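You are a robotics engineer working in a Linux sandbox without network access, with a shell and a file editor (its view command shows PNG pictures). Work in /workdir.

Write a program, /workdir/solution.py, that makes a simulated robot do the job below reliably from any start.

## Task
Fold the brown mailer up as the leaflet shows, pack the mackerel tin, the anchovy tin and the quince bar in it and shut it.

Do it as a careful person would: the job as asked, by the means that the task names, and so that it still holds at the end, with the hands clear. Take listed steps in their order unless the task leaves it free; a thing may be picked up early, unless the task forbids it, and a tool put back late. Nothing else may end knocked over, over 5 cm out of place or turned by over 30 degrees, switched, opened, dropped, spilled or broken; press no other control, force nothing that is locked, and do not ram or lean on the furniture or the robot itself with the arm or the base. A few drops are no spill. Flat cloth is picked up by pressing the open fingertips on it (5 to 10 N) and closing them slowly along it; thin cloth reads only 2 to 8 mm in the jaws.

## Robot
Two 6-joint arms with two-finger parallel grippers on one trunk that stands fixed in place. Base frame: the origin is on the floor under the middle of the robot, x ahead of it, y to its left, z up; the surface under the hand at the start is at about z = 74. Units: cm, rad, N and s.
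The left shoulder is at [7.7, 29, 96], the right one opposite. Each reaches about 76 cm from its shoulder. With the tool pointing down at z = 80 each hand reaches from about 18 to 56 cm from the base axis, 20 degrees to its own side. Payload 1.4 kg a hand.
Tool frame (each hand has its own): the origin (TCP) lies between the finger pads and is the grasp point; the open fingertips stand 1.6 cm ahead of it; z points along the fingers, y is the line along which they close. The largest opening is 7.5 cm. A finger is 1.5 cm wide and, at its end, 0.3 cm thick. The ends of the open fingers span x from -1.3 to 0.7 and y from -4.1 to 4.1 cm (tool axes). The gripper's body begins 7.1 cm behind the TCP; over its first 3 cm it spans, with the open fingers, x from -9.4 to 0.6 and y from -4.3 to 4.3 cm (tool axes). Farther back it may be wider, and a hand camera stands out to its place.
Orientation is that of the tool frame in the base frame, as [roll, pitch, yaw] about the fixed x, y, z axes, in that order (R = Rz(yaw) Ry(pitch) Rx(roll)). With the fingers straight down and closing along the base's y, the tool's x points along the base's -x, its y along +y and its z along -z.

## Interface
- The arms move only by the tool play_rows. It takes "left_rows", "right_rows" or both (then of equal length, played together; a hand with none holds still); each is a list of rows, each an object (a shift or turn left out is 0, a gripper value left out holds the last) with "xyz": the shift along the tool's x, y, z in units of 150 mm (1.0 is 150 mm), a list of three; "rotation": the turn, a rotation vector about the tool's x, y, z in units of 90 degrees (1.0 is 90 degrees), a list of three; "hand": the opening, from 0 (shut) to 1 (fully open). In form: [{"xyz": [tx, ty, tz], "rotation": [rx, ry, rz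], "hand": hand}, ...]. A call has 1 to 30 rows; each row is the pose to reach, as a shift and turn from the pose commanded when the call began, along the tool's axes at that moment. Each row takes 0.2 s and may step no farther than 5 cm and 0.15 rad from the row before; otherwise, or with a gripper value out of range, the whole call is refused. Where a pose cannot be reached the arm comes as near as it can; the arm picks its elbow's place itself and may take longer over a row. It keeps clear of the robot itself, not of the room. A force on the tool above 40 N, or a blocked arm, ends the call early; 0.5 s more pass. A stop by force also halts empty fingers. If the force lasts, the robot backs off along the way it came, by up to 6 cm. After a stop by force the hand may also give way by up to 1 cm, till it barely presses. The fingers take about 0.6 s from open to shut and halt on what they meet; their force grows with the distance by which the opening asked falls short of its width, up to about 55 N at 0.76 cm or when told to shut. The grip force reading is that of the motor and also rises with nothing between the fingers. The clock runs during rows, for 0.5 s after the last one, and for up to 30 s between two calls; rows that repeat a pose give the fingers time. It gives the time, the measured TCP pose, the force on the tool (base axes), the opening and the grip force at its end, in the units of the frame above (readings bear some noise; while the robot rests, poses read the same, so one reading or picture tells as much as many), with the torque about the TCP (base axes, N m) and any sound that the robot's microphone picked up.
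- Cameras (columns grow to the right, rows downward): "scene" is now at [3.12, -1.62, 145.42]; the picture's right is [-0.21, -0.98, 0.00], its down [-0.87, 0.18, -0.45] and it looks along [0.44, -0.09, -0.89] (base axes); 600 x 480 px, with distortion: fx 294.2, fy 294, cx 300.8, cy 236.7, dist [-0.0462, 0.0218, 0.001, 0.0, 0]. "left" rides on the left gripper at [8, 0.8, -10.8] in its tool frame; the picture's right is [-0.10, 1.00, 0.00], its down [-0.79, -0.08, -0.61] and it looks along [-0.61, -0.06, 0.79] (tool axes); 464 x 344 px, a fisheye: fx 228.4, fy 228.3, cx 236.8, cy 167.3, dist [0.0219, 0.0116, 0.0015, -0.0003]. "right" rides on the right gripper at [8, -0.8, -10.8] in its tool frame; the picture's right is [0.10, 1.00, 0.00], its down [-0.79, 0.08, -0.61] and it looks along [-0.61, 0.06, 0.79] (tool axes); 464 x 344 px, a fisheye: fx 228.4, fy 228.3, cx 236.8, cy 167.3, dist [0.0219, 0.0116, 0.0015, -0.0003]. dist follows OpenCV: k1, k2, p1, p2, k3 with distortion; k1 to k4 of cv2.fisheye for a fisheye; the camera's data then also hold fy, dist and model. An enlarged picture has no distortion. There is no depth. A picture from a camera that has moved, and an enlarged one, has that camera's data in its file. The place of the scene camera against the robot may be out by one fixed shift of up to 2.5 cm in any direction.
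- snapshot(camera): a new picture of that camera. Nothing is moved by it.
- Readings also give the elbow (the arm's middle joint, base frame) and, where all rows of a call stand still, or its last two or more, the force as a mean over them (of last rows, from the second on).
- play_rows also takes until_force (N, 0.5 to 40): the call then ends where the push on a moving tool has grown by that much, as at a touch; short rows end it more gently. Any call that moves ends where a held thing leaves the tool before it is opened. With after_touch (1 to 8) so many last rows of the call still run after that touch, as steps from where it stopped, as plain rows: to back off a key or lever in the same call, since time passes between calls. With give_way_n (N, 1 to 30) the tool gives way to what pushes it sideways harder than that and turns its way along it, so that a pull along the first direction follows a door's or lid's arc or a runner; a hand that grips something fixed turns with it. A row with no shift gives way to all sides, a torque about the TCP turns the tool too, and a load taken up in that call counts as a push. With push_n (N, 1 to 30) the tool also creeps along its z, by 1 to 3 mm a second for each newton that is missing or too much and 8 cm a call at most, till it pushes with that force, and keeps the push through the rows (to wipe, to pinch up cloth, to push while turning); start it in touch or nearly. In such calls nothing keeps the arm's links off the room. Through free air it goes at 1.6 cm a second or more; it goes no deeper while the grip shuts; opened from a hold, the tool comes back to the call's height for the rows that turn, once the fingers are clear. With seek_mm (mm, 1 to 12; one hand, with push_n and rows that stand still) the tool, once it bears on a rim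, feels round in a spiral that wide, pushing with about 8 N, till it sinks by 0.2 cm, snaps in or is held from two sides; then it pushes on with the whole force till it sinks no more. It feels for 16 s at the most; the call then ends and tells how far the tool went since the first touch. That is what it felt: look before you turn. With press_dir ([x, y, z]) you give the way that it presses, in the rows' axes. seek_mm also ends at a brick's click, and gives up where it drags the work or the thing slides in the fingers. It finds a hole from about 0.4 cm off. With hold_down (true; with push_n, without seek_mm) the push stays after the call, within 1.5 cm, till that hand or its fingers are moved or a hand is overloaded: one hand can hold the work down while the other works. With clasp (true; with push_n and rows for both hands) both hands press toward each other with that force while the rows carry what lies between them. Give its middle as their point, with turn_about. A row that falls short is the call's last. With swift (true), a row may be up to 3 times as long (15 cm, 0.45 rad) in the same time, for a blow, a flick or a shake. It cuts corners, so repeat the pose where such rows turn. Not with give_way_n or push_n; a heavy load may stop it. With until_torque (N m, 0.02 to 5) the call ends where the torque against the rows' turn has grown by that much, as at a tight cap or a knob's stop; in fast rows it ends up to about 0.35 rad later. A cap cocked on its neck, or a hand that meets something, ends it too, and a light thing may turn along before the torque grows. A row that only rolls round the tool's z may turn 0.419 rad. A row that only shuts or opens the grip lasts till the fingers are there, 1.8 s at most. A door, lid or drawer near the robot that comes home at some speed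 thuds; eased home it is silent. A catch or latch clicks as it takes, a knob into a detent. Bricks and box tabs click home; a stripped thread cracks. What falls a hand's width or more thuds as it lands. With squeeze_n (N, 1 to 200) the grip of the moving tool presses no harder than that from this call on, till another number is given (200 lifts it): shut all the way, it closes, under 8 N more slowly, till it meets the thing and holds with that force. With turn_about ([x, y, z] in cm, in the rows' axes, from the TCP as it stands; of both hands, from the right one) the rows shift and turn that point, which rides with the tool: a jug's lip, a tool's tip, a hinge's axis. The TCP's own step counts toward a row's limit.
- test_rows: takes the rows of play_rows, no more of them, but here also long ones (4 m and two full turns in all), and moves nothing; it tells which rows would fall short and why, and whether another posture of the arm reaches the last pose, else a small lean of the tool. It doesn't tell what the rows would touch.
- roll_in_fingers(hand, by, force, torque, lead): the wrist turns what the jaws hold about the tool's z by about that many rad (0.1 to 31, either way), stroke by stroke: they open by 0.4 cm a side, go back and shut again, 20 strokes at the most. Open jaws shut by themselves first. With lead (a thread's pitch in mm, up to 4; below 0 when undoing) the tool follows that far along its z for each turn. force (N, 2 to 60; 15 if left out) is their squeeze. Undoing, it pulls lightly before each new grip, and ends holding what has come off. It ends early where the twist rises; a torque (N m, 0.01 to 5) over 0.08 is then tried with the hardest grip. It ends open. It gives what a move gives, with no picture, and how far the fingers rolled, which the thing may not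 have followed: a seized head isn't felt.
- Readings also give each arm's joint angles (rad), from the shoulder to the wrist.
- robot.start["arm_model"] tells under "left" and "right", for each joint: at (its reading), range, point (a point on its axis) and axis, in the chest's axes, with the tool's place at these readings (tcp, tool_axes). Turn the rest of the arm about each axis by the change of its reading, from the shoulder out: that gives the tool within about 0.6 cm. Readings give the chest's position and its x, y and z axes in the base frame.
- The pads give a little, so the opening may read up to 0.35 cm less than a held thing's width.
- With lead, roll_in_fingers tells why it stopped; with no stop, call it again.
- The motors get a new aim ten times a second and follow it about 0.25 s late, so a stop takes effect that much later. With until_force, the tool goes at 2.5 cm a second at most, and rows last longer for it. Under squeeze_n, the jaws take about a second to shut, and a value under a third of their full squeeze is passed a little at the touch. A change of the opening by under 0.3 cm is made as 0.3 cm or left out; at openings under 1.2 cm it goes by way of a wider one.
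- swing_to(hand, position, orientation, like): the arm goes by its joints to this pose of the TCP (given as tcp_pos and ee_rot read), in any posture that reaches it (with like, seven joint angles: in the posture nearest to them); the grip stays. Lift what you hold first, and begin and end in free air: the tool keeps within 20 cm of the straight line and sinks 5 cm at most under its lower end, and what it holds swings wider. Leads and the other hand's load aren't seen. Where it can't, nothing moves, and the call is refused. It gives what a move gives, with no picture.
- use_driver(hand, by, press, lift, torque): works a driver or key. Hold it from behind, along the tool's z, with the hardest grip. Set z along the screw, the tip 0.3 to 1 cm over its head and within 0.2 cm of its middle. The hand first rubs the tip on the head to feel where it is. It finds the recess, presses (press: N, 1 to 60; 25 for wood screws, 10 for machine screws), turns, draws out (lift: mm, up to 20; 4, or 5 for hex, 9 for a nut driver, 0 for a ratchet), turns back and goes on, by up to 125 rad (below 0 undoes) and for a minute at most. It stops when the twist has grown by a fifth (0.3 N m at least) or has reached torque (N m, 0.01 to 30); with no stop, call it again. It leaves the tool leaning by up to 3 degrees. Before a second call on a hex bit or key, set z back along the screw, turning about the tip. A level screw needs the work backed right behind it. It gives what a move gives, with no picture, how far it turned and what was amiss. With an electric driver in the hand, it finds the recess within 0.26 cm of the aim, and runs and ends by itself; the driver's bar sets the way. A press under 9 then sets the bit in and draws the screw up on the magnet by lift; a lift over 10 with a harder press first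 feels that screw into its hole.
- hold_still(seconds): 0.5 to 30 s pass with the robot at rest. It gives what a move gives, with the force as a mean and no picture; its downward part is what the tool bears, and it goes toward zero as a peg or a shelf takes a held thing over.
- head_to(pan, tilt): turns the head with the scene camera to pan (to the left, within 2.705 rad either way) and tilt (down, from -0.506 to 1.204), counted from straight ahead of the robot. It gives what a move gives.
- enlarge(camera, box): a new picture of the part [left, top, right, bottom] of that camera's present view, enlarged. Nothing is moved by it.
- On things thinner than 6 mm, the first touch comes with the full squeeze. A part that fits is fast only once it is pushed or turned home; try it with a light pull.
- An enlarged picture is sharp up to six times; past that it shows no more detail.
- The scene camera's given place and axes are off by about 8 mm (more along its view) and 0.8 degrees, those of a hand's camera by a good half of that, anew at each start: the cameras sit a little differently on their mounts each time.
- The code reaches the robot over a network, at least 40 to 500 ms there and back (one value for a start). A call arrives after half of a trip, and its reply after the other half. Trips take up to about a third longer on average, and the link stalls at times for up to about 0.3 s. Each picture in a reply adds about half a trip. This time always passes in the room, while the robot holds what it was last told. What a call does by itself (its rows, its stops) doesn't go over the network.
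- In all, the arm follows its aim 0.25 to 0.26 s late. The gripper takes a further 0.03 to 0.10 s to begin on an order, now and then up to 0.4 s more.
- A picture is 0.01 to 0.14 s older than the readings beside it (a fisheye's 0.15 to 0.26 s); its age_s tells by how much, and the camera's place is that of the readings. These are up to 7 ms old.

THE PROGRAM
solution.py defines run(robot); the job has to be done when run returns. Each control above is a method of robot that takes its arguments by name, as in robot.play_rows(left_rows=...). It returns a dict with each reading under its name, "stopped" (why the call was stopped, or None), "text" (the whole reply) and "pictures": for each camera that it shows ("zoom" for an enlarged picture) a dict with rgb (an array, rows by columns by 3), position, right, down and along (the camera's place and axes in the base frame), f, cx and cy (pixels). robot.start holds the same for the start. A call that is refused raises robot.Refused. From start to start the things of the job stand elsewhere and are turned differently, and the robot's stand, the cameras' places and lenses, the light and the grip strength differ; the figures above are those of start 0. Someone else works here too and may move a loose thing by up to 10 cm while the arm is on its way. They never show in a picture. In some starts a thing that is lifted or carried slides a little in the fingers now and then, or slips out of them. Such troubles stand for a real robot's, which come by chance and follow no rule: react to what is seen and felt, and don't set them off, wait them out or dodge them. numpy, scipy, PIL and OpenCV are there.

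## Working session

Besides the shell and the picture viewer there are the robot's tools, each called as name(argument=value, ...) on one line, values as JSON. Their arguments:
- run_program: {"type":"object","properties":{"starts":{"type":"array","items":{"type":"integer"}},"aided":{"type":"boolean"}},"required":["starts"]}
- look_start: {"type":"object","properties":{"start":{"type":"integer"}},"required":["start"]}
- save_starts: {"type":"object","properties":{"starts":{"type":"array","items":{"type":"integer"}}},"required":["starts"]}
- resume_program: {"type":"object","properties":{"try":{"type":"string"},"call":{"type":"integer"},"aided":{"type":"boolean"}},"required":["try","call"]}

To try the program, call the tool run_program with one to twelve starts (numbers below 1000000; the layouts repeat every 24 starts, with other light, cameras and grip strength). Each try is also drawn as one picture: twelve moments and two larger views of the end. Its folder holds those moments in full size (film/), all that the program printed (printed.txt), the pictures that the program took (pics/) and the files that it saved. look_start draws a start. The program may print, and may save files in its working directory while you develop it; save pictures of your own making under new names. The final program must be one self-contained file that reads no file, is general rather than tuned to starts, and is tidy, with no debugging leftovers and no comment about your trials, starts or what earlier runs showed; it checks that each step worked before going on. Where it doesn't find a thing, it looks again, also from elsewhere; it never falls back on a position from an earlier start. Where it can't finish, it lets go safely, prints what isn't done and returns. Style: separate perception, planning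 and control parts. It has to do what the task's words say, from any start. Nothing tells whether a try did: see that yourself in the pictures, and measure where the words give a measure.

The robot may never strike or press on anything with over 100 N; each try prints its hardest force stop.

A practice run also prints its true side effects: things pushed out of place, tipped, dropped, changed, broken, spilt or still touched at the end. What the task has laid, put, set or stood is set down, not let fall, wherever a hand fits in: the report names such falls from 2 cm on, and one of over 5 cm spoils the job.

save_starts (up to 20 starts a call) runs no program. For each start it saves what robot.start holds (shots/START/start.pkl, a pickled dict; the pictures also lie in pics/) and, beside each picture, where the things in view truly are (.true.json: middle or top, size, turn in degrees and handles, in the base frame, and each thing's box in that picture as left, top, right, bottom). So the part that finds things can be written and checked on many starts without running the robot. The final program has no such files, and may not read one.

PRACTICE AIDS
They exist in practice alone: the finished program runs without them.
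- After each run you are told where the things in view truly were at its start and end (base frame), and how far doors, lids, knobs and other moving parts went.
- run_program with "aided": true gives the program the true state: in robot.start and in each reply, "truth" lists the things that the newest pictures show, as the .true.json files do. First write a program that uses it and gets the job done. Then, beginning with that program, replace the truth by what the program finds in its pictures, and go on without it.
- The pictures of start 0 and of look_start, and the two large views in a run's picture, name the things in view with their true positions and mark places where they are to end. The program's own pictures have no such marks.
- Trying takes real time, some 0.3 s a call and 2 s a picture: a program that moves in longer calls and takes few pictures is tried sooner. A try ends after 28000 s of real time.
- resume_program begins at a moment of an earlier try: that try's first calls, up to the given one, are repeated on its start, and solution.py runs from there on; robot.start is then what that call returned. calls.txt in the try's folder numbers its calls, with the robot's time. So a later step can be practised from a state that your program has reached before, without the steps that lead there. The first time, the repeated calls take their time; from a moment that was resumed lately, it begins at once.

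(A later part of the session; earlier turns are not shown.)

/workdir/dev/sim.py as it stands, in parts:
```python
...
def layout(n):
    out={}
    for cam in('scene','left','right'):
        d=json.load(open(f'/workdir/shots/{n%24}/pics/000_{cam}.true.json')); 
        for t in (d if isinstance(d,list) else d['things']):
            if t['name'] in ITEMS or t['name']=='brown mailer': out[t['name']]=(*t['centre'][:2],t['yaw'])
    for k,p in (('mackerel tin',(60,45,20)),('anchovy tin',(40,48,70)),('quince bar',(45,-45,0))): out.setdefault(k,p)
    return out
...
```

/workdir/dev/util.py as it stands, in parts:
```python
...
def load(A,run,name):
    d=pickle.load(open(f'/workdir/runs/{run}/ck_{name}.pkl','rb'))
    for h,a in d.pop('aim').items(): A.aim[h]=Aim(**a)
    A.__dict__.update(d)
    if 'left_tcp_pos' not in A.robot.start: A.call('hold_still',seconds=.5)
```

```bash
cd /workdir; cat dev/model.py dev/sim.py; cat tmp/t1.py
```

```text
TABLE, CARD = 74.0, 0.3

def mailer_panels():
    """name: (parent, a point of the crease, the crease's axis, outline), all on the flat blank."""
    def both(half): return half + [(-x, y) for x, y in half[::-1]]
    panels = {
        'base': (None, (0, 0), (1, 0), both([(10.33, -6.4), (10.33, 6.4)])),
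        'front': ('base', (0, -6.4), (-1, 0), both([(10, -12.66), (10, -6.4)])),
        'back': ('base', (0, 6.4), (1, 0), both([(10, 6.4), (10, 12.69)])),
        'lid': ('back', (0, 12.69), (1, 0), both([(9.2, 12.69), (9.2, 25.13)])),
        'flap': ('lid', (0, 25.13), (1, 0), both([(8.8, 25.13), (8.8, 29.2), (8.3, 30.5), (7, 31)])),
    }
    ear = [(10, 6.75), (15.95, 6.75), (15.95, 11), (13.4, 12.3), (10, 12.5)]
    wing = [(9.2, 13), (11.3, 13.5), (13.05, 14.7), (14.25, 16.5), (14.65, 18.6), (14.65, 22.8), (9.2, 24.7)]
    for side, m in (('right', 1), ('left', -1)):
        for name, parent, outline in (
                ('front ear', 'front', [(x, -y) for x, y in ear[::-1]]), ('back ear', 'back', ear), ('wing', 'lid', wing),
                ('outer', 'base', [(10.33, -6.55), (16.63, -6.55), (16.63, 6.55), (10.33, 6.55)]),
                ('top', side + ' outer', [(16.63, -6.55), (17.3, -6.55), (17.3, 6.55), (16.63, 6.55)]),
                ('inner', side + ' top', [(17.3, -6.15), (23.5, -5.85), (23.5, 5.85), (17.3, 6.15)])):
            panels[f'{side} {name}'] = (parent, (m * outline[0][0], 0), (0, -m), [(m * x, y) for x, y in outline[::m]])
    return panels
PANELS = mailer_panels()
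"""Local MuJoCo copy of the cell (approximate). Robot(seed,pose,angles) emulates the robot interface."""
import sys,math,json,copy,numpy as np,mujoco,cv2
from scipy.spatial import ConvexHull
exec(open('/workdir/dev/kin.py').read()); exec(open('/workdir/dev/model.py').read())
TRUE={'front':'front wall','back':'back wall','lid':'lid','flap':'tuck flap'}
for s_ in('left','right'): TRUE.update({s_+' front ear':s_+' front ear',s_+' back ear':s_+' back ear',s_+' wing':s_+' lid wing',s_+' outer':s_+' outer wall',s_+' top':s_+' wall top',s_+' inner':s_+' inner wall'})
ITEMS={'mackerel tin':((10,5.4,2),.13,(40,140,60)),'anchovy tin':((10,4.6,1.8),.07,(200,50,40)),'quince bar':((9.6,4.4,1.8),.09,(220,190,40))}
def v(a,k=.01): return ' '.join(f'{x*k:.6g}' for x in np.ravel(a))
def layout(n):
    out={}
    for cam in('scene','left','right'):
        d=json.load(open(f'/workdir/shots/{n%24}/pics/000_{cam}.true.json')); 
        for t in (d if isinstance(d,list) else d['things']):
            if t['name'] in ITEMS or t['name']=='brown mailer': out[t['name']]=(*t['centre'][:2],t['yaw'])
    for k,p in (('mackerel tin',(60,45,20)),('anchovy tin',(40,48,70)),('quince bar',(45,-45,0))): out.setdefault(k,p)
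    return out
def collision_outline(n):
    o=np.array(PANELS[n][3],float)
    if n.endswith(('outer','top')): o[:,1]=np.clip(o[:,1],-6.55,6.55)
    if n.endswith('ear'): o[:,1]=np.sign(o[:,1])*np.maximum(abs(o[:,1]),6.75)
    if n.endswith('outer'): o[:,0]=np.sign(o[:,0])*np.where(abs(o[:,0])<11,10.16,abs(o[:,0])-.1)
    if n.endswith('inner'): o[:,0]=np.sign(o[:,0])*np.clip(abs(o[:,0]),17.4,23.42)
    if n=='base': o[:,0]=np.clip(o[:,0],-9.9,9.9)
    if n in('front','back'): o[:,1]=np.sign(o[:,1])*np.minimum(abs(o[:,1]),12.6)
    return o
def build(rng,mu):
    assets=[]; act=[]
    def mesh(name,pts): assets.append(f'<mesh name="{name}" vertex="{v(pts)}"/>'); return f'type="mesh" mesh="{name}" name="{name}"'
    def panel(n):
        par,pt,ax,_=PANELS[n]; o=collision_outline(n)-pt; pp=PANELS[par][1] if par else (0,0)
        j='<freejoint name="box"/>' if not par else f'<joint name="{n}" axis="{ax[0]} {ax[1]} 0" armature="3e-5" damping="{.00025*hinge_len(n)}" solreffriction=".004 1" solimpfriction=".999 .9999 .001" range="{"-90 95" if n.endswith(("top","inner")) else "-175 178"}" solreflimit=".004 1" solimplimit=".99 .999 .001"/>'
        g=mesh(n,[(x,y,z) for x,y in o for z in(-.149,.149)])
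        return f'<body name="{n}" pos="{v([pt[0]-pp[0],pt[1]-pp[1],0])}">{j}<geom {g} density="170" friction=".45" rgba=".8 .63 .42 1"/>'+''.join(panel(c) for c in PANELS if PANELS[c][0]==n)+'</body>'
    def arm(h):
        s=SIDE[h]; c=2 if s>0 else 4; G=f'contype="{c}" conaffinity="1" rgba=".3 .3 .32 1"'; fr=np.array([.5,1,1,.09,.09,.09])*rng.uniform(.8,1.25,6)
        J=lambda i,ax,ref=0:f'<joint name="{h}{i}" axis="{v(ax,1)}" ref="{ref}" armature="{.03 if i<3 else .003}" damping="{5 if i<3 else .7}" frictionloss="{fr[i]}" solreffriction=".004 1" solimpfriction=".999 .9999 .001"/>'
        for i in range(6): act.append(f'<position name="{h}{i}" joint="{h}{i}" kp="{80 if i<3 else 10}"/>')
        F=''
        for k in(1,-1):
            tip=[(.5,0,1.6),(-.6,0,1.6),(.5,.25,1.6),(-.6,.25,1.6),(.6,0,-1.4),(-3.5,0,-1.4),(.6,.75,-1.4),(-3.5,.5,-1.4)]
            mid=[(.6,0,-1.4),(-3.5,0,-1.4),(.6,.75,-1.4),(-3.5,.5,-1.4),(.6,0.1,-5.6),(.6,2.3,-5.6),(-7.5,.1,-5.6),(-7.5,1.6,-5.6)]
            F+=f'<body name="{h}f{k}" gravcomp="1"><joint name="{h}f{k}" type="slide" axis="0 {k} 0" range="0 .0376" armature="1" damping="150"/>'
            for nm,P in(('tip',tip),('mid',mid)): F+=f'<geom {mesh(f"{h} {nm}{k}",np.array(P)*[1,k,1])} {G} mass=".02" friction="{mu}" priority="1"/>'
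            F+=f'<geom name="{h} root{k}" type="box" pos="{v([-4.35,k*1.25,-6.35])}" size="{v([4.95,1.15,.75])}" {G} mass=".02"/></body>'
        act.append(f'<position name="{h}g" joint="{h}f1" kp="29000" forcerange="-110 110"/>')
        return f'''<body pos="{v([6,30*s,96])}" gravcomp="1">{J(0,[0,0,-s])}<geom size=".03" mass=".5" contype="0" conaffinity="0" group="3"/>
<body pos=".02 0 0" gravcomp="1">{J(1,[0,1,0])}<geom name="{h} upper" type="capsule" fromto="0 0 0 0 0 .264" size=".03" mass="1.2" {G}/>
<body pos="0 0 .264" gravcomp="1">{J(2,[0,1,0])}<geom name="{h} fore" type="capsule" fromto="-.06 0 .025 -.06 0 .215" size=".033" mass="1" {G}/>
<body pos="{v([-FORE*math.sin(FORE_BEND),0,FORE*math.cos(FORE_BEND)])}" gravcomp="1">{J(3,[0,1,0])}<geom name="{h} wrist" size=".045" mass=".3" {G}/><geom name="{h} link" type="capsule" fromto="-.029 0 0 -.041 0 .074" size=".028" mass=".1" {G}/><geom name="{h} knob" type="capsule" fromto="-.009 0 .087 -.069 0 .087" size=".031" mass=".1" {G}/>
<body pos="0 0 {WRIST/100}" gravcomp="1">{J(4,[-s,0,0],90)}<geom size=".02" mass=".3" contype="0" conaffinity="0" group="3"/>
<body gravcomp="1">{J(5,[0,0,-s])}<geom size=".02" mass=".1" contype="0" conaffinity="0" group="3"/><body name="{h}" pos="{v([CRANK,0,HAND])}" quat="1 0 0 .001" gravcomp="1">
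<geom name="{h} body" type="box" pos="{v([-4.4,0,-8.15])}" size="{v([4.7,4.3,1.05])}" mass=".2" {G}/><geom name="{h} motor" type="cylinder" fromto="{v([-4.4,0,-9.2,-4.4,0,-18])}" size=".029" mass=".3" {G}/>
<geom name="{h} cam" type="box" pos="{v([8,.8*s,-10.8])}" size=".012 .012 .012" mass=".02" {G}/><geom name="{h} stalk" type="capsule" fromto="{v([8,.8*s,-10.8,-1,0,-11.3])}" size=".007" mass=".02" {G}/>{F}'''+'</body>'*7
    W=panel('base')+arm('left')+arm('right')
    for n,(sz,m,col) in ITEMS.items(): W+=f'<body name="{n}"><freejoint name="{n}"/><geom name="{n}" type="box" size="{v(sz,.005)}" mass="{m}" friction=".45" rgba="{v(col,1/255)} 1"/></body>'
    return f'''<mujoco><option timestep=".002" integrator="implicitfast" cone="elliptic" impratio="10"><flag multiccd="enable"/></option>
<default><geom solref=".004 1" solimp=".99 .999 .0003"/></default><asset>{''.join(assets)}</asset><worldbody>
<geom name="table" type="plane" pos="0 0 .74" size="2 2 .1" friction=".5" group="3"/><geom name="plate" type="box" pos="0 0 .87" size=".208 .5 .004" group="3"/>{W}</worldbody>
<equality>{''.join(f'<joint joint1="{h}f1" joint2="{h}f-1" solref=".004 1" solimp=".99 .999 .001"/>' for h in SIDE)}</equality><actuator>{''.join(act)}</actuator></mujoco>'''
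def hinge_len(n): return 20 if n in('front','back') else 18 if n in('lid','flap') else 5.8 if n.endswith('ear') else 11.7 if n.endswith('wing') else 12.8
class Robot:
    local=True
    class Refused(Exception): pass
    def __init__(s,seed=0,pose=None,bent={},err=1.,items=None,latched=()):
        rng=s.rng=np.random.default_rng(seed); s.mu=rng.uniform(.6,.9) if err else .7
        s.m=m=mujoco.MjModel.from_xml_string(build(rng,s.mu)); s.d=d=mujoco.MjData(m); s.err={}
        for h in SIDE:
            e=rng.normal(0,.2,3)*err; r=unit(rng.normal(size=3))*math.radians(rng.uniform(2,5))*err; s.err[h]=(e,r)
            m.body(h).pos[:]+=e/100; m.body(h).quat[:]=np.roll(Rot.from_rotvec(r).as_quat(),1)
        L=layout(seed); L.update(items or {})
        if pose is not None: L['brown mailer']=pose
        for n,p in L.items():
            a=math.radians(p[2])/2; d.joint('box' if n=='brown mailer' else n).qpos[:]=[p[0]/100,p[1]/100,.74+(ITEMS[n][0][2]/200 if n in ITEMS else .0015),math.cos(a),0,0,math.sin(a)]
        s.N=list(TRUE); s.ji=np.array([m.joint(n).id for n in s.N]); s.qi=m.jnt_qposadr[s.ji]; s.di=m.jnt_dofadr[s.ji]
        s.len=np.array([hinge_len(n) for n in s.N])*(rng.uniform(.8,1.25) if err else 1)
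        s.keep=np.array([.58 if PANELS[n][2][0] else .52 for n in s.N])+(rng.uniform(-.02,.02) if err else 0)
        s.hi=np.zeros(len(s.N)); s.lo=s.hi.copy(); s.set=s.hi.copy(); s.latched=set(latched); s.sound=''
        for n,(top,now) in bent.items(): i=s.N.index(n); s.hi[i]=max(top,0); s.lo[i]=min(top,0); s.set[i]=np.sign(top)*s.keep[i]*(abs(top)-11); d.qpos[s.qi[i]]=math.radians(now)
        s.qa={h:np.array([m.joint(f'{h}{i}').qposadr[0] for i in range(6)]) for h in SIDE}; s.ca={h:m.actuator(h+'0').id for h in SIDE}
        s.cmd={h:(np.array([28,32*SIDE[h],97.]),frame([0,0,-1],[-1,0,0])) for h in SIDE}; s.q={h:ik(h,*s.cmd[h]) for h in SIDE}; s.g={h:1. for h in SIDE}
        for h in SIDE:
            d.qpos[s.qa[h]]=s.q[h]; d.ctrl[s.ca[h]+6]=.0375
            for k in(1,-1): d.joint(f'{h}f{k}').qpos=.0375
        s.hits={}; s.frames=[]; s.worst=0; s.run(.5); s.start=s.reply()
    def creases(s):
        m=s.m; a=np.degrees(s.d.qpos[s.qi]); s.hi=np.maximum(s.hi,a); s.lo=np.minimum(s.lo,a)
        top=np.maximum(np.maximum(s.hi,-s.lo),11); el=top-s.keep*(top-11); s.set=np.clip(s.set,a-el,a+el)
        M=s.len*(.9+.6*np.exp(-(top-11)/25))/100; k=M/np.radians(el); ref=s.set.copy()
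        for h in SIDE:
            i=[s.N.index(f'{h} {p}') for p in('outer','top','inner')]
            if h not in s.latched and abs(a[i[0]]-90)<5 and a[i[1]]>70 and abs(a[i].sum()-270)<5: s.latched.add(h); s.sound='heard: a click'
            if h in s.latched: k[i]=3; ref[i]=90
        m.jnt_stiffness[s.ji]=k; m.qpos_spring[s.qi]=np.radians(ref); m.dof_frictionloss[s.di]=s.len*.0011
    def force(s,h):
        q=s.d.qpos[s.qa[h]]; J=lever(h,q,fk(h,q)[0])/100; A=np.hstack([J,chain(h,q)[0]])
        return -np.linalg.solve(A,np.array([80,80,80,10,10,10])*(s.d.ctrl[s.ca[h]:s.ca[h]+6]-q)-np.array([5,5,5,.7,.7,.7])*s.d.qvel[s.m.jnt_dofadr[[s.m.joint(f'{h}{i}').id for i in range(6)]]])[:3]
    def run(s,T,to={},g={}):
        n=max(1,round(T/.02)); q0=dict(s.q); d=s.d
        s.g.update(g)
        for i in range(1,n+1):
            for h in SIDE:
                c=s.ca[h]; d.ctrl[c:c+6]=q0[h]+(to.get(h,q0[h])-q0[h])*i/n; d.ctrl[c+6]+=min(.00125,max(-.00125,(s.g[h]*.0375 if s.g[h]>0 else -.003)-d.ctrl[c+6]))
            s.creases(); mujoco.mj_step(s.m,d,10)
        s.q.update(to); f=np.zeros(6); now={}
        for i,c in enumerate(d.contact):
            a,b=s.m.geom(c.geom1),s.m.geom(c.geom2)
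            if a.name=='table' and b.contype[0]==1: continue
            mujoco.mj_contactForce(s.m,d,i,f); k=tuple(x.name for x in sorted((a,b),key=lambda x:-x.contype[0])); now[k]=now.get(k,0)+f[0]
        s.now=now
        for k,x in now.items(): s.hits[k]=max(s.hits.get(k,0),x)
    def angles(s): return dict(zip(s.N,np.degrees(s.d.qpos[s.qi])))
    def place(s,n):
        b=s.d.body(n); return b.xpos*100,b.xmat.reshape(3,3).copy()
    def reply(s,text='',stopped=None):
        r={'text':text+'\n'+s.sound,'stopped':stopped,'clock':s.d.time,'truth':[],'pictures':{'scene':dict(position=np.array([3,0,145.]),along=np.array([.44,0,-.89]),right=np.array([0,-1,0]),down=np.array([-.89,0,-.44]),f=294,cx=300,cy=240)}}; s.sound=''
        for n in ['base',*ITEMS]:
            p,R=s.place(n); r['truth'].append({'name':'brown mailer' if n=='base' else n,'centre':list(p),'yaw':math.degrees(math.atan2(R[1,0],R[0,0])),'tilt':round(math.degrees(math.acos(min(1,R[2,2]))))})
        r['truth']+=[{'name':TRUE[n],'now':a} for n,a in s.angles().items()]
        for h in SIDE:
            p,R=fk(h,s.d.qpos[s.qa[h]]); r[h+'_tcp_pos']=list(p); r[h+'_ee_rot']=list(Rot.from_matrix(R).as_euler('xyz')); r[h+'_force']=list(s.force(h))
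            r[h+'_grip_width']=round(max(0,s.d.joint(h+'f1').qpos[0]*200-.03),2); r[h+'_grasp_force']=abs(s.d.actuator(h+'g').force[0])/2
        return r
    def play_rows(s,squeeze_n=None,**k):
        rows={h:k[h+'_rows'] for h in SIDE if h+'_rows' in k}; p0=dict(s.cmd); text=''; plan=[]; g=dict(s.g); cmd=dict(s.cmd)
        for i in range(len(next(iter(rows.values())))):
            to={}; new=dict(cmd); why=''
            for h,w in rows.items():
                p,R=p0[h]; w=w[i]; new[h]=(p+R@np.array(w['xyz'])*15,R@Rot.from_rotvec(np.array(w['rotation'])*np.pi/2).as_matrix()); g[h]=w.get('hand',g[h])
                b=rows[h][i-1] if i else {'xyz':[0]*3,'rotation':[0]*3}
                if np.linalg.norm(np.subtract(w['xyz'],b['xyz']))*15>5 or (Rot.from_rotvec(np.array(b['rotation'])*np.pi/2).inv()*Rot.from_rotvec(np.array(w['rotation'])*np.pi/2)).magnitude()>.15 or not 0<=g[h]<=1: raise s.Refused(f'row {i} too long')
                to[h]=ik(h,*new[h])
                if to[h] is None or (to[h]<Q_LO-.01).any() or (to[h]>Q_HI+.01).any(): why=f'{h} hand out of reach row {i} {new[h][0].round(1)} {None if to[h] is None else to[h].round(2)}'
            if not why:
                sp=[arm_spheres(h,*new[h],g[h]) for h in SIDE]
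                if arm_gap(*sp)<.5: why=f'hand out of reach row {i}: would meet the other arm'
                if min(map(plate_gap,sp))<.5: why=f'hand out of reach row {i}: would meet the plate'
            if why: text=text or why; to={}
            else: cmd=new
            plan.append((to,dict(g),cmd))
        for h in rows:
            if squeeze_n: s.m.actuator(h+'g').forcerange[:]=(-2*min(55,squeeze_n),110)
        for to,g,cmd in plan:
            still=all(abs(q-s.q[h]).max()<1e-6 for h,q in to.items()); dg=max(abs(g[h]-s.g[h]) for h in SIDE)
            s.run(max(.2,.6*dg+.1) if still else .2,to,g); s.cmd=cmd; f=max(np.linalg.norm(s.force(h)) for h in rows); s.worst=max(s.worst,f)
            if f>40: s.run(.5); return s.reply(text,f'force {f:.0f}')
        s.run(.3); return s.reply(text)
    def swing_to(s,hand,position,orientation,**k):
        c=(np.array(position),Rot.from_euler('xyz',orientation).as_matrix()); q=ik(hand,*c)
        if q is None: raise s.Refused('swing')
        s.run(2,{hand:q}); s.cmd[hand]=c; s.run(.3); return s.reply()
    def hold_still(s,seconds): s.run(seconds); return s.reply()
    def snapshot(s,**k): return s.reply()
    enlarge=head_to=snapshot
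    def touched(s,least=.3,now=False):
        H=s.now if now else s.hits; sh=lambda n:n.replace('left ','l.').replace('right ','r.')
        t=' '.join(f'{sh(a)}>{sh(b)}:{f:.0f}' for (a,b),f in H.items() if f>least and (now or (s.m.geom(a).contype[0]>1 and 'tip' not in a))); s.hits={}; return t
    def view(s,tag='',az=200,el=35,at=None,scale=9,size=(400,320)):
        m,d=s.m,s.d; at=s.place('base')[0]+[0,0,6] if at is None else np.array(at,float); az,el=math.radians(az),math.radians(el)
        w=np.array([math.cos(az)*math.cos(el),math.sin(az)*math.cos(el),math.sin(el)]); r=np.array([-math.sin(az),math.cos(az),0]); C=np.array([r,-np.cross(w,r),w])
        im=np.full((size[1],size[0],3),225,np.uint8); Z=np.full(im.shape[:2],-1e9); ID=np.zeros(im.shape[:2],np.int16); light=unit([.3,-.5,.8])
        for i in range(m.ngeom):
            if m.geom_group[i]==3 or m.geom(i).name.endswith(('upper','fore')): continue
            t,z=m.geom_type[i],m.geom_size[i]; ring=np.array([(math.cos(a),math.sin(a),0) for a in np.arange(10)*math.pi/5])
            if t==7: k=m.geom_dataid[i]; P=m.mesh_vert[m.mesh_vertadr[k]:][:m.mesh_vertnum[k]]
            elif t==6: P=np.array([(a,b,c) for a in(1,-1) for b in(1,-1) for c in(1,-1)])*z
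            elif t==5: P=np.vstack([ring*z[0]+[0,0,k*z[1]] for k in(1,-1)])
            else: P=np.vstack([ring*z[0]*c+[0,0,k*((z[1] if t==3 else 0)+z[0]*e)] for k in(1,-1) for c,e in((1,.01),(.7,.7),(.1,1))])
            P=((P@d.geom_xmat[i].reshape(3,3).T+d.geom_xpos[i])*100-at)@C.T*scale+[size[0]/2,size[1]/2,0]; H=ConvexHull(P)
            for f,e in zip(H.simplices,H.equations):
                if e[2]<.02: continue
                k=np.zeros(Z.shape,np.uint8); cv2.fillConvexPoly(k,(P[f,:2]*16).astype(np.int32),1,shift=4); y,x=np.nonzero(k)
                zz=np.clip(-(e[0]*x+e[1]*y+e[3])/e[2],P[f,2].min(),P[f,2].max()); o=zz>Z[y,x]; y,x=y[o],x[o]; Z[y,x]=zz[o]; ID[y,x]=i; im[y,x]=np.clip(m.geom_rgba[i,:3]*(190+110*(e[:3]@light)),0,255)
        im[1:,1:][(ID[1:,1:]!=ID[:-1,1:])|(ID[1:,1:]!=ID[1:,:-1])]=30
        cv2.putText(im,str(tag),(3,14),0,.5,(0,0,200)); s.frames.append(im)
    def film(s,path='/workdir/tmp/m.png',cols=4):
        F=s.frames+[s.frames[0]*0]*(-len(s.frames)%cols); cv2.imwrite(path,np.vstack([np.hstack(F[i:i+cols]) for i in range(0,len(F),cols)])[...,::-1])
import sys,time; sys.path[:0]=['/workdir','/workdir/dev']
import sim; from solution import *
b={'front':(150,85),'back':(150,83)}; b.update({f'{s} {e} ear':(-33,-15) for s in SIDE for e in('front','back')})
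b['right inner']=(77,38)
r=sim.Robot(23,(42,0,-90),b,err=0); A=Arms(r); FILM.update(az=220,scale=7,size=(330,280)); t=time.time()
try: snap(A); ears(A,1); stroke_ear(A,1,1); stroke_ear(A,1,-1); side_wall(A,1); roll(A,1)
except Exception as e: print(repr(e))
r.film(cols=6)
```

View /workdir/start0/pics/000_scene.png

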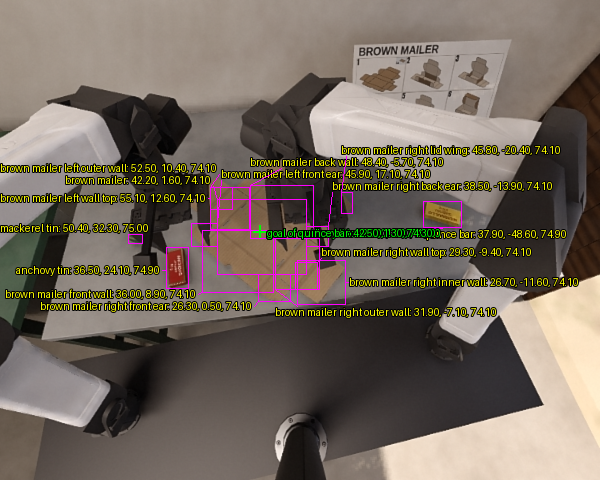

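```bash
cd /workdir; ls runs | tail -8; ls runs/062_start23 runs/062_start23/pics runs/062_start23/film; cat runs/062_start23/printed.txt | tail -40; cat runs/061_start23/printed.txt | tail -40; ls tmp; cat dev/b.sh; cat shots/23/pics/000_scene.true.json | head -c 2500
```

```text
055_start23
056_start23
057_start23
058_start23
059_start23
060_start23
061_start23
062_start23
runs/062_start23:
calls.txt
ck_turned.pkl
ck_walls.pkl
film
film.png
pics
printed.txt
solution.py

runs/062_start23/film:
00_55s.png
01_68s.png
02_82s.png
03_88s.png
04_102s.png
05_115s.png
06_121s.png
07_131s.png
08_144s.png
09_153s.png
10_172s.png
11_184s.png

runs/062_start23/pics:
076_scene.json
076_scene.png
080_scene.json
080_scene.png
091_scene.json
091_scene.png
092_zoom.json
092_zoom.png
109_scene.json
109_scene.png
55 carried box 39.4,2.1,74.1 -121 t0 B=82 lo=2 
60 pinched  |r 2.7,-9.1,3.8 F 0.2,0.8,-1.8 w0.26
63 carried box 42.8,-0.1,74.2 -92 t0 B=79 lo=0 
65 turned 
CK turned 66
69 held 
71 135 box 44.7,-0.4,74.1 -82 t0 F=96  |r 5.1,-6.1,4.0 F 0.2,2.9,-3.9
72 145  |r 5.6,-7.6,1.0 F 0.9,1.6,-4.8
73 155  |r 5.8,-8.1,0.1 F 1.0,1.6,-8.0
74 165  |r 5.8,-8.2,0.0 F 1.0,2.4,-15.1
75 rel box 45.1,-0.4,74.1 -80 t0 F=54 
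CK walls 76
80 held 
  !reach right [ 52.3 -16.8  87.1] None
  !reach right [ 53.9 -17.8  87.2] None
  !reach right [ 55.6 -18.8  87.3] None
  !reach right [ 56.9 -17.   85.5] None
  !reach right [ 58.2 -15.3  83.6] None
  !reach right [ 58.  -14.   81.7] None
  !reach right [ 57.7 -12.6  79.8] None
  !reach right [ 57.5 -11.3  77.9] None
  # 81 right hand out of reach, approached as far as the arm can: row 11 (row 11: joint 4 at its end (1 is at the shoulder); short by 0.8 cm and 0.052 rad)
Traceback (most recent call last):
  File "solution.py", line 438, in run
    ears(A,1); ck(A,'ears'); stroke_ear(A,1,1); stroke_ear(A,1,-1); ck(A,'str'); pre_lift(A,1); ck(A,'pre')
    ~~~~^^^^^
  File "solution.py", line 393, in ears
    ear(A,m,1); ear(A,m,-1)
    ~~~^^^^^^^
  File "solution.py", line 387, in ear
    a=f(-55); A.move(**{h:[f(0,12,9),a.but(pt=a.pt-7*a.R[:,2],g=0),a]},step=3,turn=.14); st(A,'behind')
              ~~~~~~^^^^^^^^^^^^^^^^^^^^^^^^^^^^^^^^^^^^^^^^^^^^^^^^^^^^^^^^^^^^^^^^^^^
  File "solution.py", line 184, in move
    if 'out of reach' in r['text'] or r['stopped']: raise RuntimeError(str(r['stopped']))
                                                    ^^^^^^^^^^^^^^^^^^^^^^^^^^^^^^^^^^^^^
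RuntimeError: None
31 under box 40.0,13.0,75.7 178 t14 B=14  |l 2.6,-10.2,2.6 F -0.4,1.2,-0.4
32 free  |l 2.6,-10.2,2.6 F -0.4,1.2,-0.3
33 pinched box 39.6,12.3,75.3 178 t10 F=22  |l 2.4,-9.4,4.2 F -0.0,-1.7,-2.1 w0.7
35 90 box 40.1,12.9,74.1 176 t0 F=100  |l 2.6,-6.5,3.4 F -0.5,-3.9,-5.4 w0.65
36 rel box 39.3,13.5,74.4 175 t3 F=50 
CK front 36
39 held box 39.3,13.5,74.1 175 t0 
40 under 
41 75 B=65 Ld=10 Tk=2  |r 1.6,12.6,20.3 F 0.1,-1.9,-0.8
43 138 B=136 Ld=-4 Tk=-0 lbe=-3 rbe=-3  |r 1.3,1.8,4.4 F -0.1,-2.4,-9.5
44 away B=138 Ld=-1 lbe=-5 rbe=-5  |r 1.3,1.6,4.3 F -0.1,-2.0,-8.8
45 145 B=143 lbe=-13 rbe=-13  |r 1.4,1.4,3.9 F -0.2,-1.4,-14.4
46 155 B=147 lbe=-23 rbe=-23  |r 1.4,1.1,3.4 F -0.0,-1.3,-17.8
47 165 B=150 lbe=-33 rbe=-33  |r 1.4,1.0,3.1 F -0.5,-2.3,-21.8
48 rel B=87 lbe=-17 rbe=-17 
CK back 49
51 pinched box 38.6,13.3,74.2 172 t1  |l 2.2,-9.1,3.7 F -0.2,0.8,-1.7 w0.26
55 carried box 39.4,2.1,74.1 -121 t0 B=82 lo=2 
60 pinched  |r 2.7,-9.1,3.8 F -0.4,0.8,-1.9 w0.26
  # 61 right hand out of reach, approached as far as the arm can: row 4 (row 4: the arm would meet the other arm; short by 0.7 cm and 0.122 rad)
Traceback (most recent call last):
  File "solution.py", line 430, in run
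    turn_box(A); ck(A,'turned'); front_press(A); ck(A,'walls')
    ~~~~~~~~^^^
  File "solution.py", line 374, in turn_box
    h='right'; A.move(right=Aim([30,-20,90],lean(0,0,-120)),step=4); B,V,arc,a0=pinch_front(A,h,0,3); carry(A,h,B,(42,0,-90))
                                                                                ~~~~~~~~~~~^^^^^^^^^
  File "solution.py", line 364, in pinch_front
    A.move(**{h:[arc(a0,4,g=0)]},hold=4,squeeze_n=200); st(A,'pinched',[h]); A.move(**{h:[arc(a,4) for a in np.linspace(a0,75,4)]})
                                                                             ~~~~~~^^^^^^^^^^^^^^^^^^^^^^^^^^^^^^^^^^^^^^^^^^^^^^^^
  File "solution.py", line 184, in move
    if 'out of reach' in r['text'] or r['stopped']: raise RuntimeError(str(r['stopped']))
                                                    ^^^^^^^^^^^^^^^^^^^^^^^^^^^^^^^^^^^^^
RuntimeError: None
a.png
fitc.py
geo.py
idk.py
leaf.png
m.png
m0.png
m1.png
plate.py
rect.png
rect.py
rect2.py
summ.py
t.py
t1.py
top.py
#!/bin/bash
# build an experiment into solution.py
cd /workdir; cat dev/kin.py dev/mot.py "$@" > solution.py; python3 -m py_compile solution.py
{"time_s": 0.0, "things": [{"name": "brown mailer", "centre": [43.9, 2.1, 74.1], "size": [20.6, 12.8, 0.3], "yaw": 170.0, "tilt": 0, "foot_top_z": [74.0, 74.3], "box": [278, 221, 335, 293]}, {"name": "mackerel tin", "centre": [63.2, 33.2, 75.0], "size": [10.0, 5.4, 2.0], "yaw": 96.0, "tilt": 0, "foot_top_z": [74.0, 76.0], "box": [216, 185, 239, 192]}, {"name": "brown mailer inside", "top": [43.8, 1.7, 74.3], "size": [16.2, 10.1], "yaw": 170.0}, {"name": "anchovy tin", "centre": [47.4, 36.6, 74.9], "size": [10.0, 4.6, 1.8], "yaw": -20.0, "tilt": 0, "foot_top_z": [74.0, 75.8], "box": [193, 229, 208, 247]}, {"name": "quince bar", "centre":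 [51.7, -30.6, 74.9], "size": [9.6, 4.4, 1.8], "yaw": 93.0, "tilt": 0, "foot_top_z": [74.0, 75.8], "box": [405, 233, 442, 250]}, {"name": "brown mailer right back ear", "centre": [29.5, -4.8, 74.1], "handles": [[27.3, -4.0, 74.1]], "moves": "turns", "axis": [0.18, 0.98, 0.0], "pivot": [32.3, -5.6, 74.1], "now": 0.0, "shut_open": [90.0, 0.0], "box": [319, 292, 346, 319]}, {"name": "brown mailer right lid wing", "centre": [29.1, -14.6, 74.1], "handles": [[26.6, -15.5, 74.1]], "moves": "turns", "axis": [0.18, 0.98, 0.0], "pivot": [31.5, -14.7, 74.1], "now": 0.0, "shut_open": [90.0, 0.0], "box": [348, 296, 392, 327]}, {"name": "brown mailer right front ear", "centre": [32.9, 13.7, 74.1], "handles": [[30.6, 13.7, 74.1]], "moves": "turns", "axis": [0.18, 0.98, 0.0], "pivot": [35.8, 13.4, 74.1], "now": -0.0, "shut_open": [90.0, 0.0], "box": [253, 273, 277, 298]}, {"name": "brown mailer back wall", "centre": [42.2, -7.3, 74.1], "moves": "turns", "axis": [-0.98, 0.18, 0.0], "pivot": [42.7, -4.2, 74.1], "now": -0.0, "shut_open": [90.0, 0.0], "box": [323, 233, 360, 299]}, {"name": "brown mailer lid", "centre": [40.5, -16.5, 74.1], "moves": "turns", "axis": [-0.98, 0.18, 0.0], "pivot": [41.6, -10.4, 74.1], "now": 0.0, "shut_open": [90.0, 0.0], "box": [347, 242, 402, 310]}, {"name": "brown mailer right outer wall", "centre": [30.6, 4.5, 74.1], "moves": "turns", "axis": [0.18, 0.98, 0.0], "pivot": [33.7, 4.0, 74.1], "now": -0.0, "shut_open": [90.0, 0.0], "box": [269, 280, 323, 316]}, {"name": "brown mailer right wall top", "centre": [27.2, 5.2, 74.1], "moves": "turns", "axis": [0.18, 0.98, 0.0], "pivot": [27.5, 5.1, 74.1], "now": 0.0, "shut_open": [90.0, 0.0], "box": [270, 301, 316, 317]}, {"name": "brown mailer right inner wall", "centre": [23.8, 5.8, 74.1], "handles": [[21.5, 6.2, 74.1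]], "moves": "turns", "axis": [0.18, 0.98, 0.0], "pi
```

View /workdir/runs/062_start23/pics/092_zoom.png

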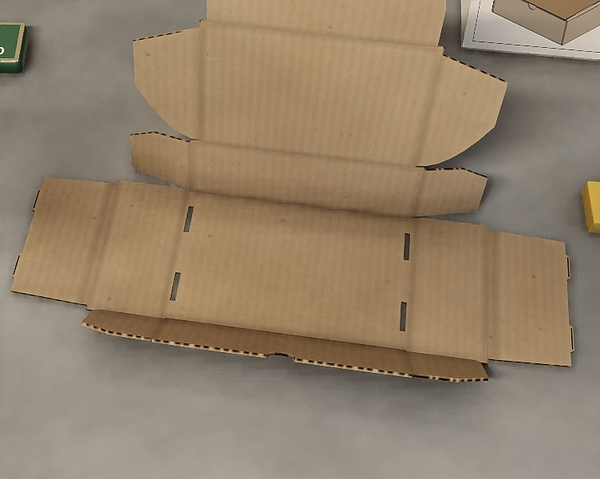

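View /workdir/tmp/leaf.png

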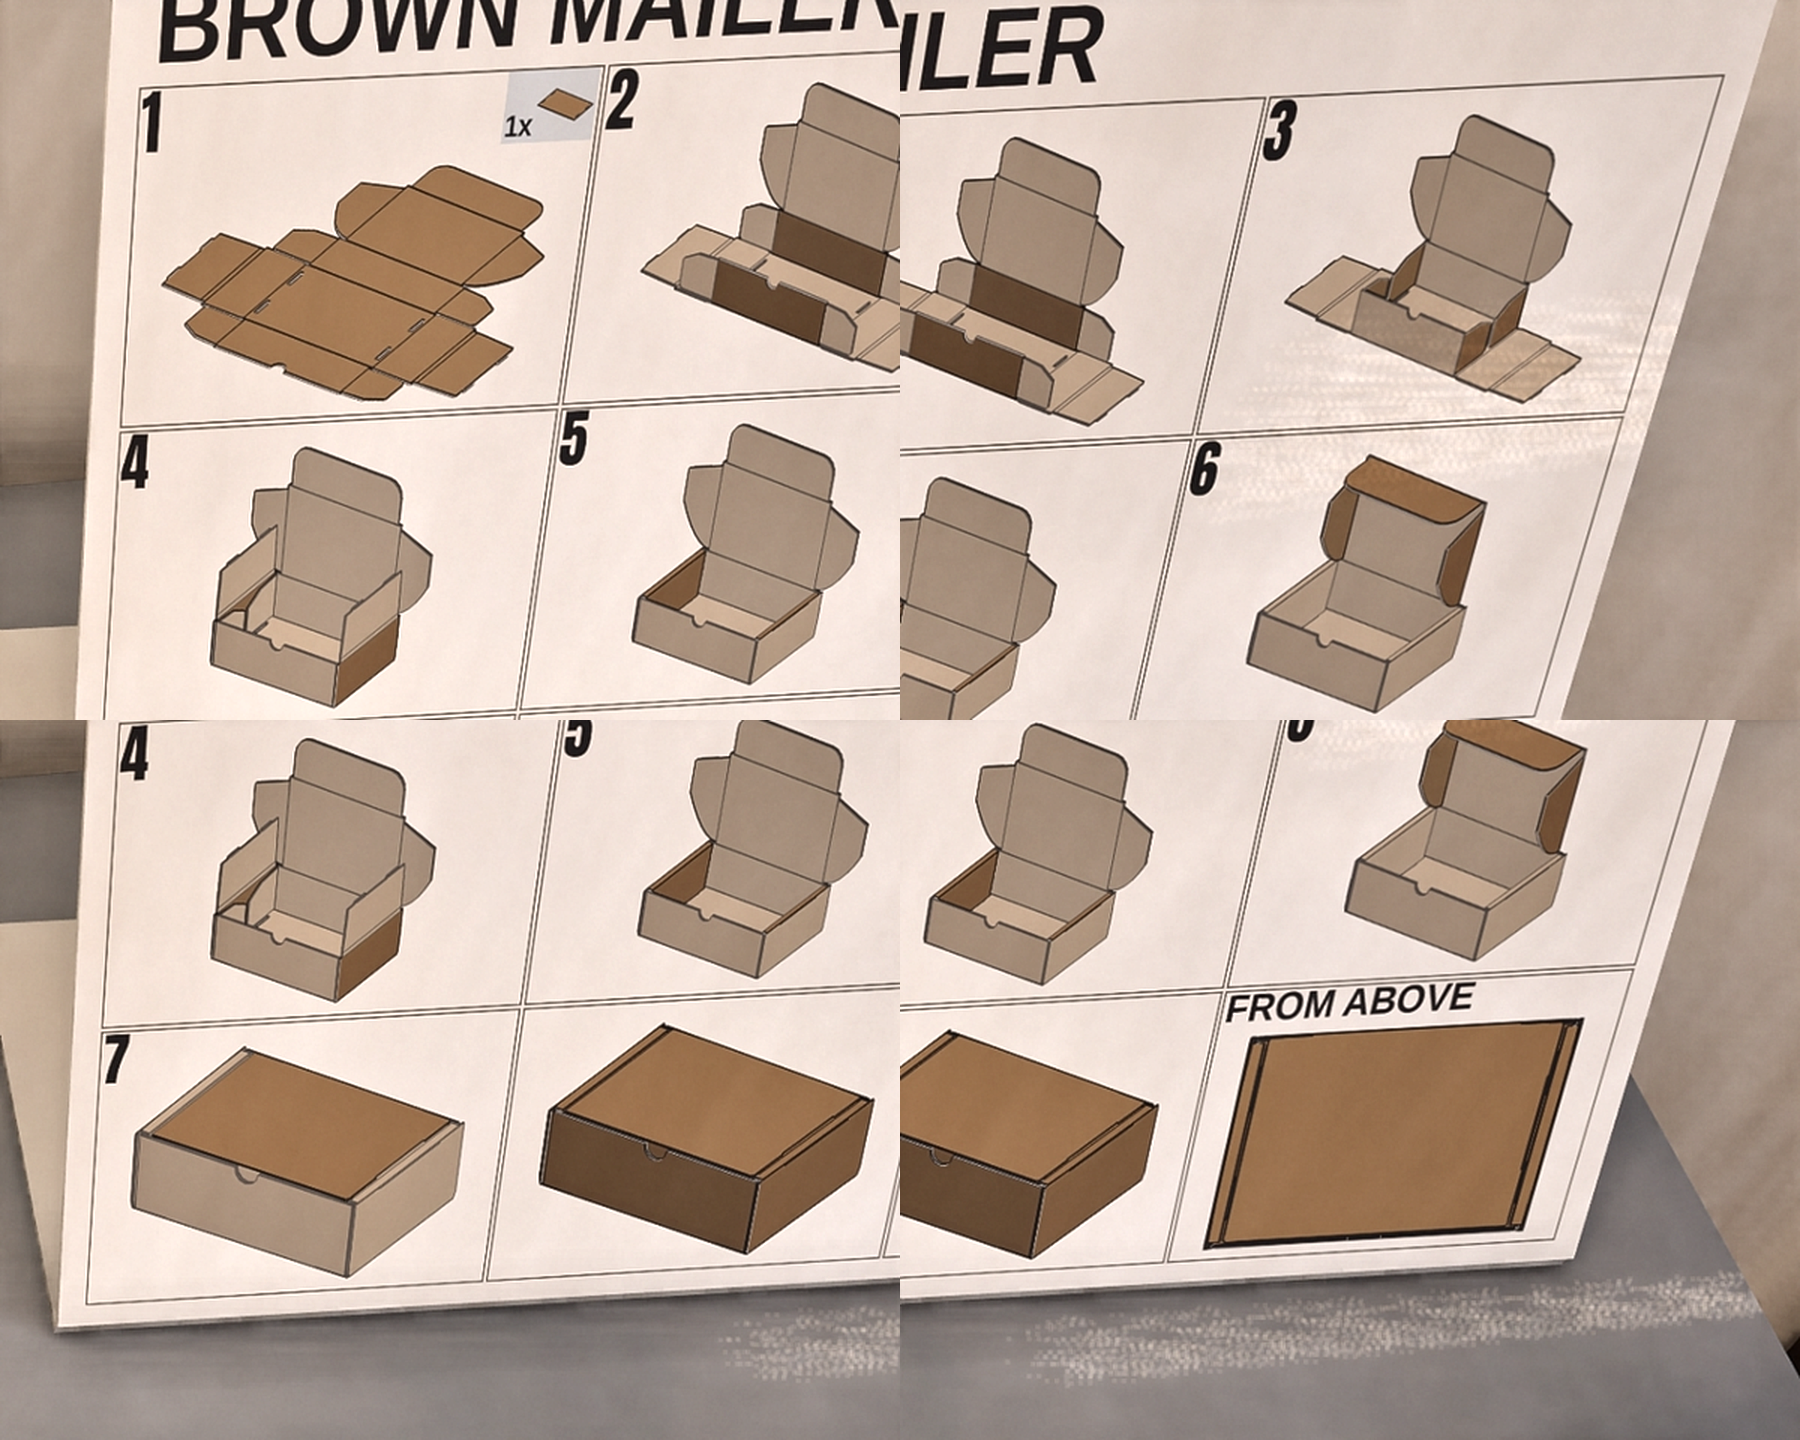

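View /workdir/runs/059_start23/film.png

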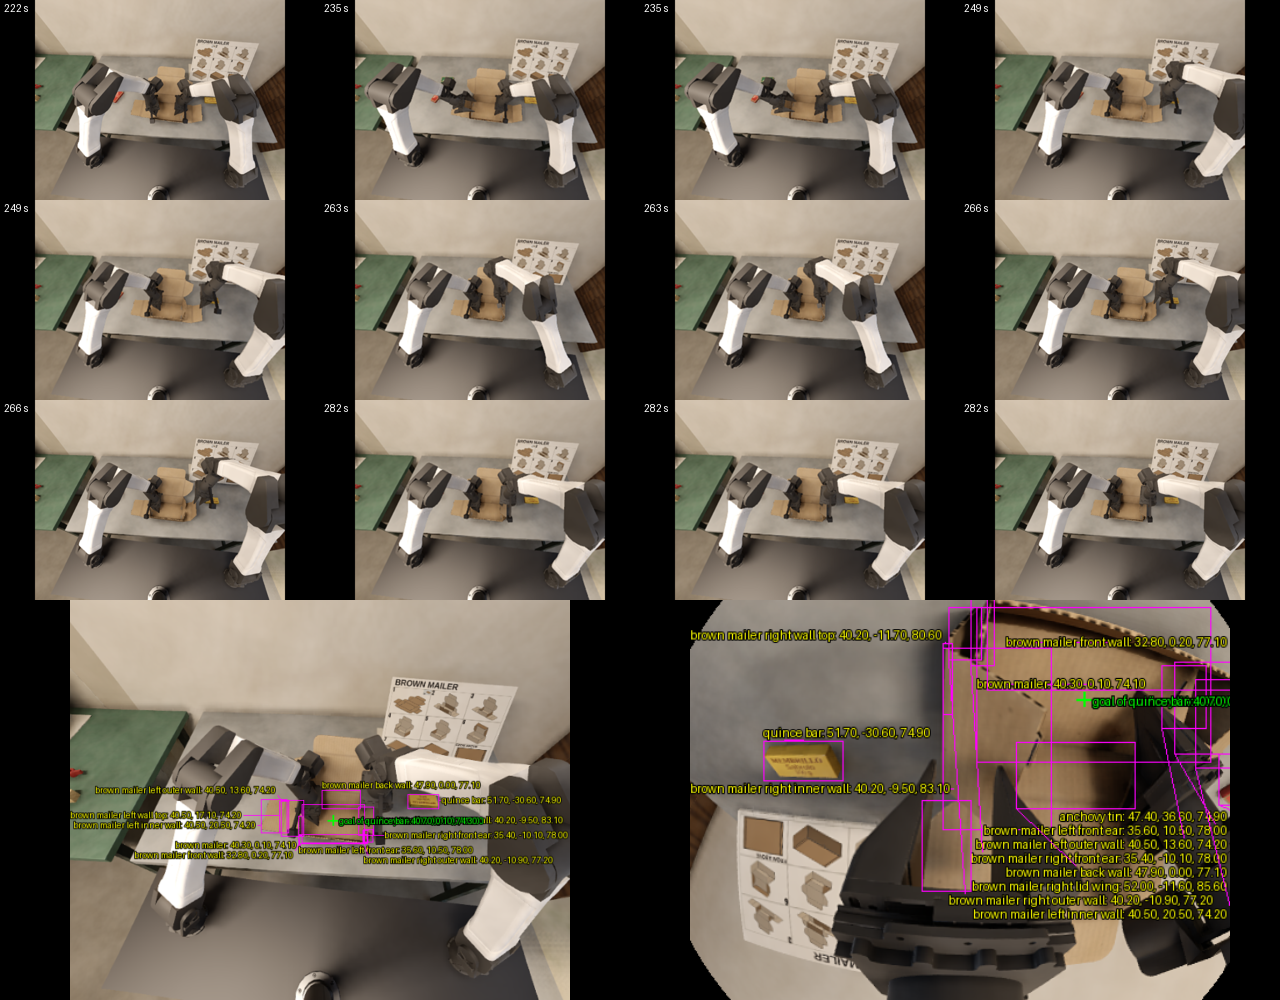

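```bash
cd /workdir; python3 - <<'E'
import sys; sys.path[:0]=['dev']
import sim
for n in range(24):
    L=sim.layout(n); print(n,' | '.join(f"{k[:4]} {L[k][0]:.0f},{L[k][1]:.0f},{L[k][2]:.0f}" for k in ('brown mailer','mackerel tin','anchovy tin','quince bar')))
E
cat runs/059_start23/printed.txt; python3 - <<'E'
import json
for t in json.load(open('/workdir/shots/23/pics/000_scene.true.json'))['things']:
    print(t['name'],t.get('shut_open'),t.get('handles'),t.get('pivot'))
E
```

```text
0 brow 42,2,-140 | mack 50,32,-24 | anch 36,24,-176 | quin 38,-49,59
1 brow 55,-10,62 | mack 49,32,-111 | anch 51,19,150 | quin 40,-64,80
2 brow 46,16,-152 | mack 62,40,116 | anch 47,51,-124 | quin 44,-32,-51
3 brow 43,-7,-1 | mack 51,42,24 | anch 37,34,171 | quin 49,-32,-57
4 brow 41,2,-90 | mack 31,48,-151 | anch 63,26,11 | quin 46,-37,110
5 brow 40,-12,-98 | mack 60,15,-54 | anch 42,22,-57 | quin 49,-50,161
6 brow 38,3,-98 | mack 33,40,178 | anch 62,25,-158 | quin 32,-33,-61
7 brow 43,3,-58 | mack 55,35,-45 | anch 30,49,98 | quin 42,-28,-51
8 brow 44,6,-47 | mack 53,53,-80 | anch 66,40,6 | quin 58,-36,4
9 brow 51,-1,128 | mack 74,9,-155 | anch 47,28,113 | quin 53,-44,29
10 brow 44,6,172 | mack 65,37,-129 | anch 38,30,-65 | quin 44,-41,-121
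11 brow 48,3,-147 | mack 50,32,148 | anch 64,36,128 | quin 40,-20,61
12 brow 50,-9,9 | mack 61,25,82 | anch 38,38,178 | quin 40,-42,-79
13 brow 49,5,-173 | mack 52,34,-98 | anch 30,42,-60 | quin 38,-33,41
14 brow 40,8,-51 | mack 51,43,-78 | anch 36,39,57 | quin 42,-27,-54
15 brow 40,6,-94 | mack 36,42,137 | anch 53,39,-65 | quin 60,-16,51
16 brow 46,-7,74 | mack 65,44,-81 | anch 45,28,-33 | quin 47,-37,-74
17 brow 39,-6,-131 | mack 69,30,-154 | anch 37,20,46 | quin 51,-40,-132
18 brow 39,2,-79 | mack 62,30,-73 | anch 45,39,-103 | quin 35,-30,-10
19 brow 41,-3,-115 | mack 36,35,35 | anch 54,23,-69 | quin 52,-42,-101
20 brow 38,6,-111 | mack 41,43,139 | anch 31,32,-8 | quin 54,-20,-65
21 brow 39,13,-90 | mack 55,34,148 | anch 42,45,-150 | quin 55,-18,168
22 brow 35,9,-97 | mack 57,32,109 | anch 45,50,-91 | quin 38,-35,-4
23 brow 44,2,170 | mack 63,33,96 | anch 47,37,-20 | quin 52,-31,93
115 under box 40.3,0.1,74.1 -91 t0 F=78 B=70 Ld=-8 lfe=83 lbe=78 rfe=76 rbe=70 ri=38  |r 20.3,0.2,3.3 F -1.7,0.0,-1.3 w4.16
116 pinch ro=2 rt=2  |r 20.3,0.2,3.3 F -1.5,-0.2,-1.1 w0.23
117 half ro=43 rt=5 ri=42  |r 15.3,0.3,9.4 F -1.6,-0.9,-0.0 w0.23
118 up F=74 B=65 rfe=88 rbe=88 ro=86 rt=1 ri=24  |r 9.1,0.2,11.4 F -2.0,-1.2,-2.3 w0.23
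119 rel rfe=76 rbe=74 ro=40 ri=39 
121 push F=73 rfe=87 rbe=86 ro=82 rt=6 ri=54  |r 7.3,-0.0,10.0 F -1.0,-0.3,-1.5
CK side 121
122 90 ro=79 rt=12 ri=86  |r 5.3,-0.2,7.5 F -0.0,0.2,-4.5 w6.5
123 120 rfe=89 rbe=101 ro=90 rt=8  |r 4.8,-0.0,6.8 F -0.2,2.8,-11.4 w5.64
124 150 F=71 B=68 rfe=122 rbe=116 ro=98 rt=4  |r 6.0,0.2,6.6 F -1.3,5.8,-19.0 w3.59
125 180 F=69 rfe=126 rbe=123 ro=100 rt=9 ri=82  |r 8.0,0.5,6.9 F -3.6,8.4,-24.3 w1.17
126 180 B=69 rt=13 ri=78  |r 8.3,0.7,6.9 F -3.4,8.2,-24.5 w0.75
127 rel rfe=84 rbe=84 ro=77 rt=4 ri=56 
CK roll 127
brown mailer None None None
mackerel tin None None None
brown mailer inside None None None
anchovy tin None None None
quince bar None None None
brown mailer right back ear [90.0, 0.0] [[27.3, -4.0, 74.1]] [32.3, -5.6, 74.1]
brown mailer right lid wing [90.0, 0.0] [[26.6, -15.5, 74.1]] [31.5, -14.7, 74.1]
brown mailer right front ear [90.0, 0.0] [[30.6, 13.7, 74.1]] [35.8, 13.4, 74.1]
brown mailer back wall [90.0, 0.0] None [42.7, -4.2, 74.1]
brown mailer lid [90.0, 0.0] None [41.6, -10.4, 74.1]
brown mailer right outer wall [90.0, 0.0] None [33.7, 4.0, 74.1]
brown mailer right wall top [90.0, 0.0] None [27.5, 5.1, 74.1]
brown mailer right inner wall [90.0, 0.0] [[21.5, 6.2, 74.1]] [26.9, 5.2, 74.1]
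brown mailer front wall [90.0, 0.0] None [45.0, 8.4, 74.1]
brown mailer tuck flap [90.0, 0.0] [[38.5, -27.4, 74.1]] [39.4, -22.6, 74.1]
brown mailer left lid wing [90.0, 0.0] [[53.8, -20.5, 74.1]] [49.6, -18.0, 74.1]
```

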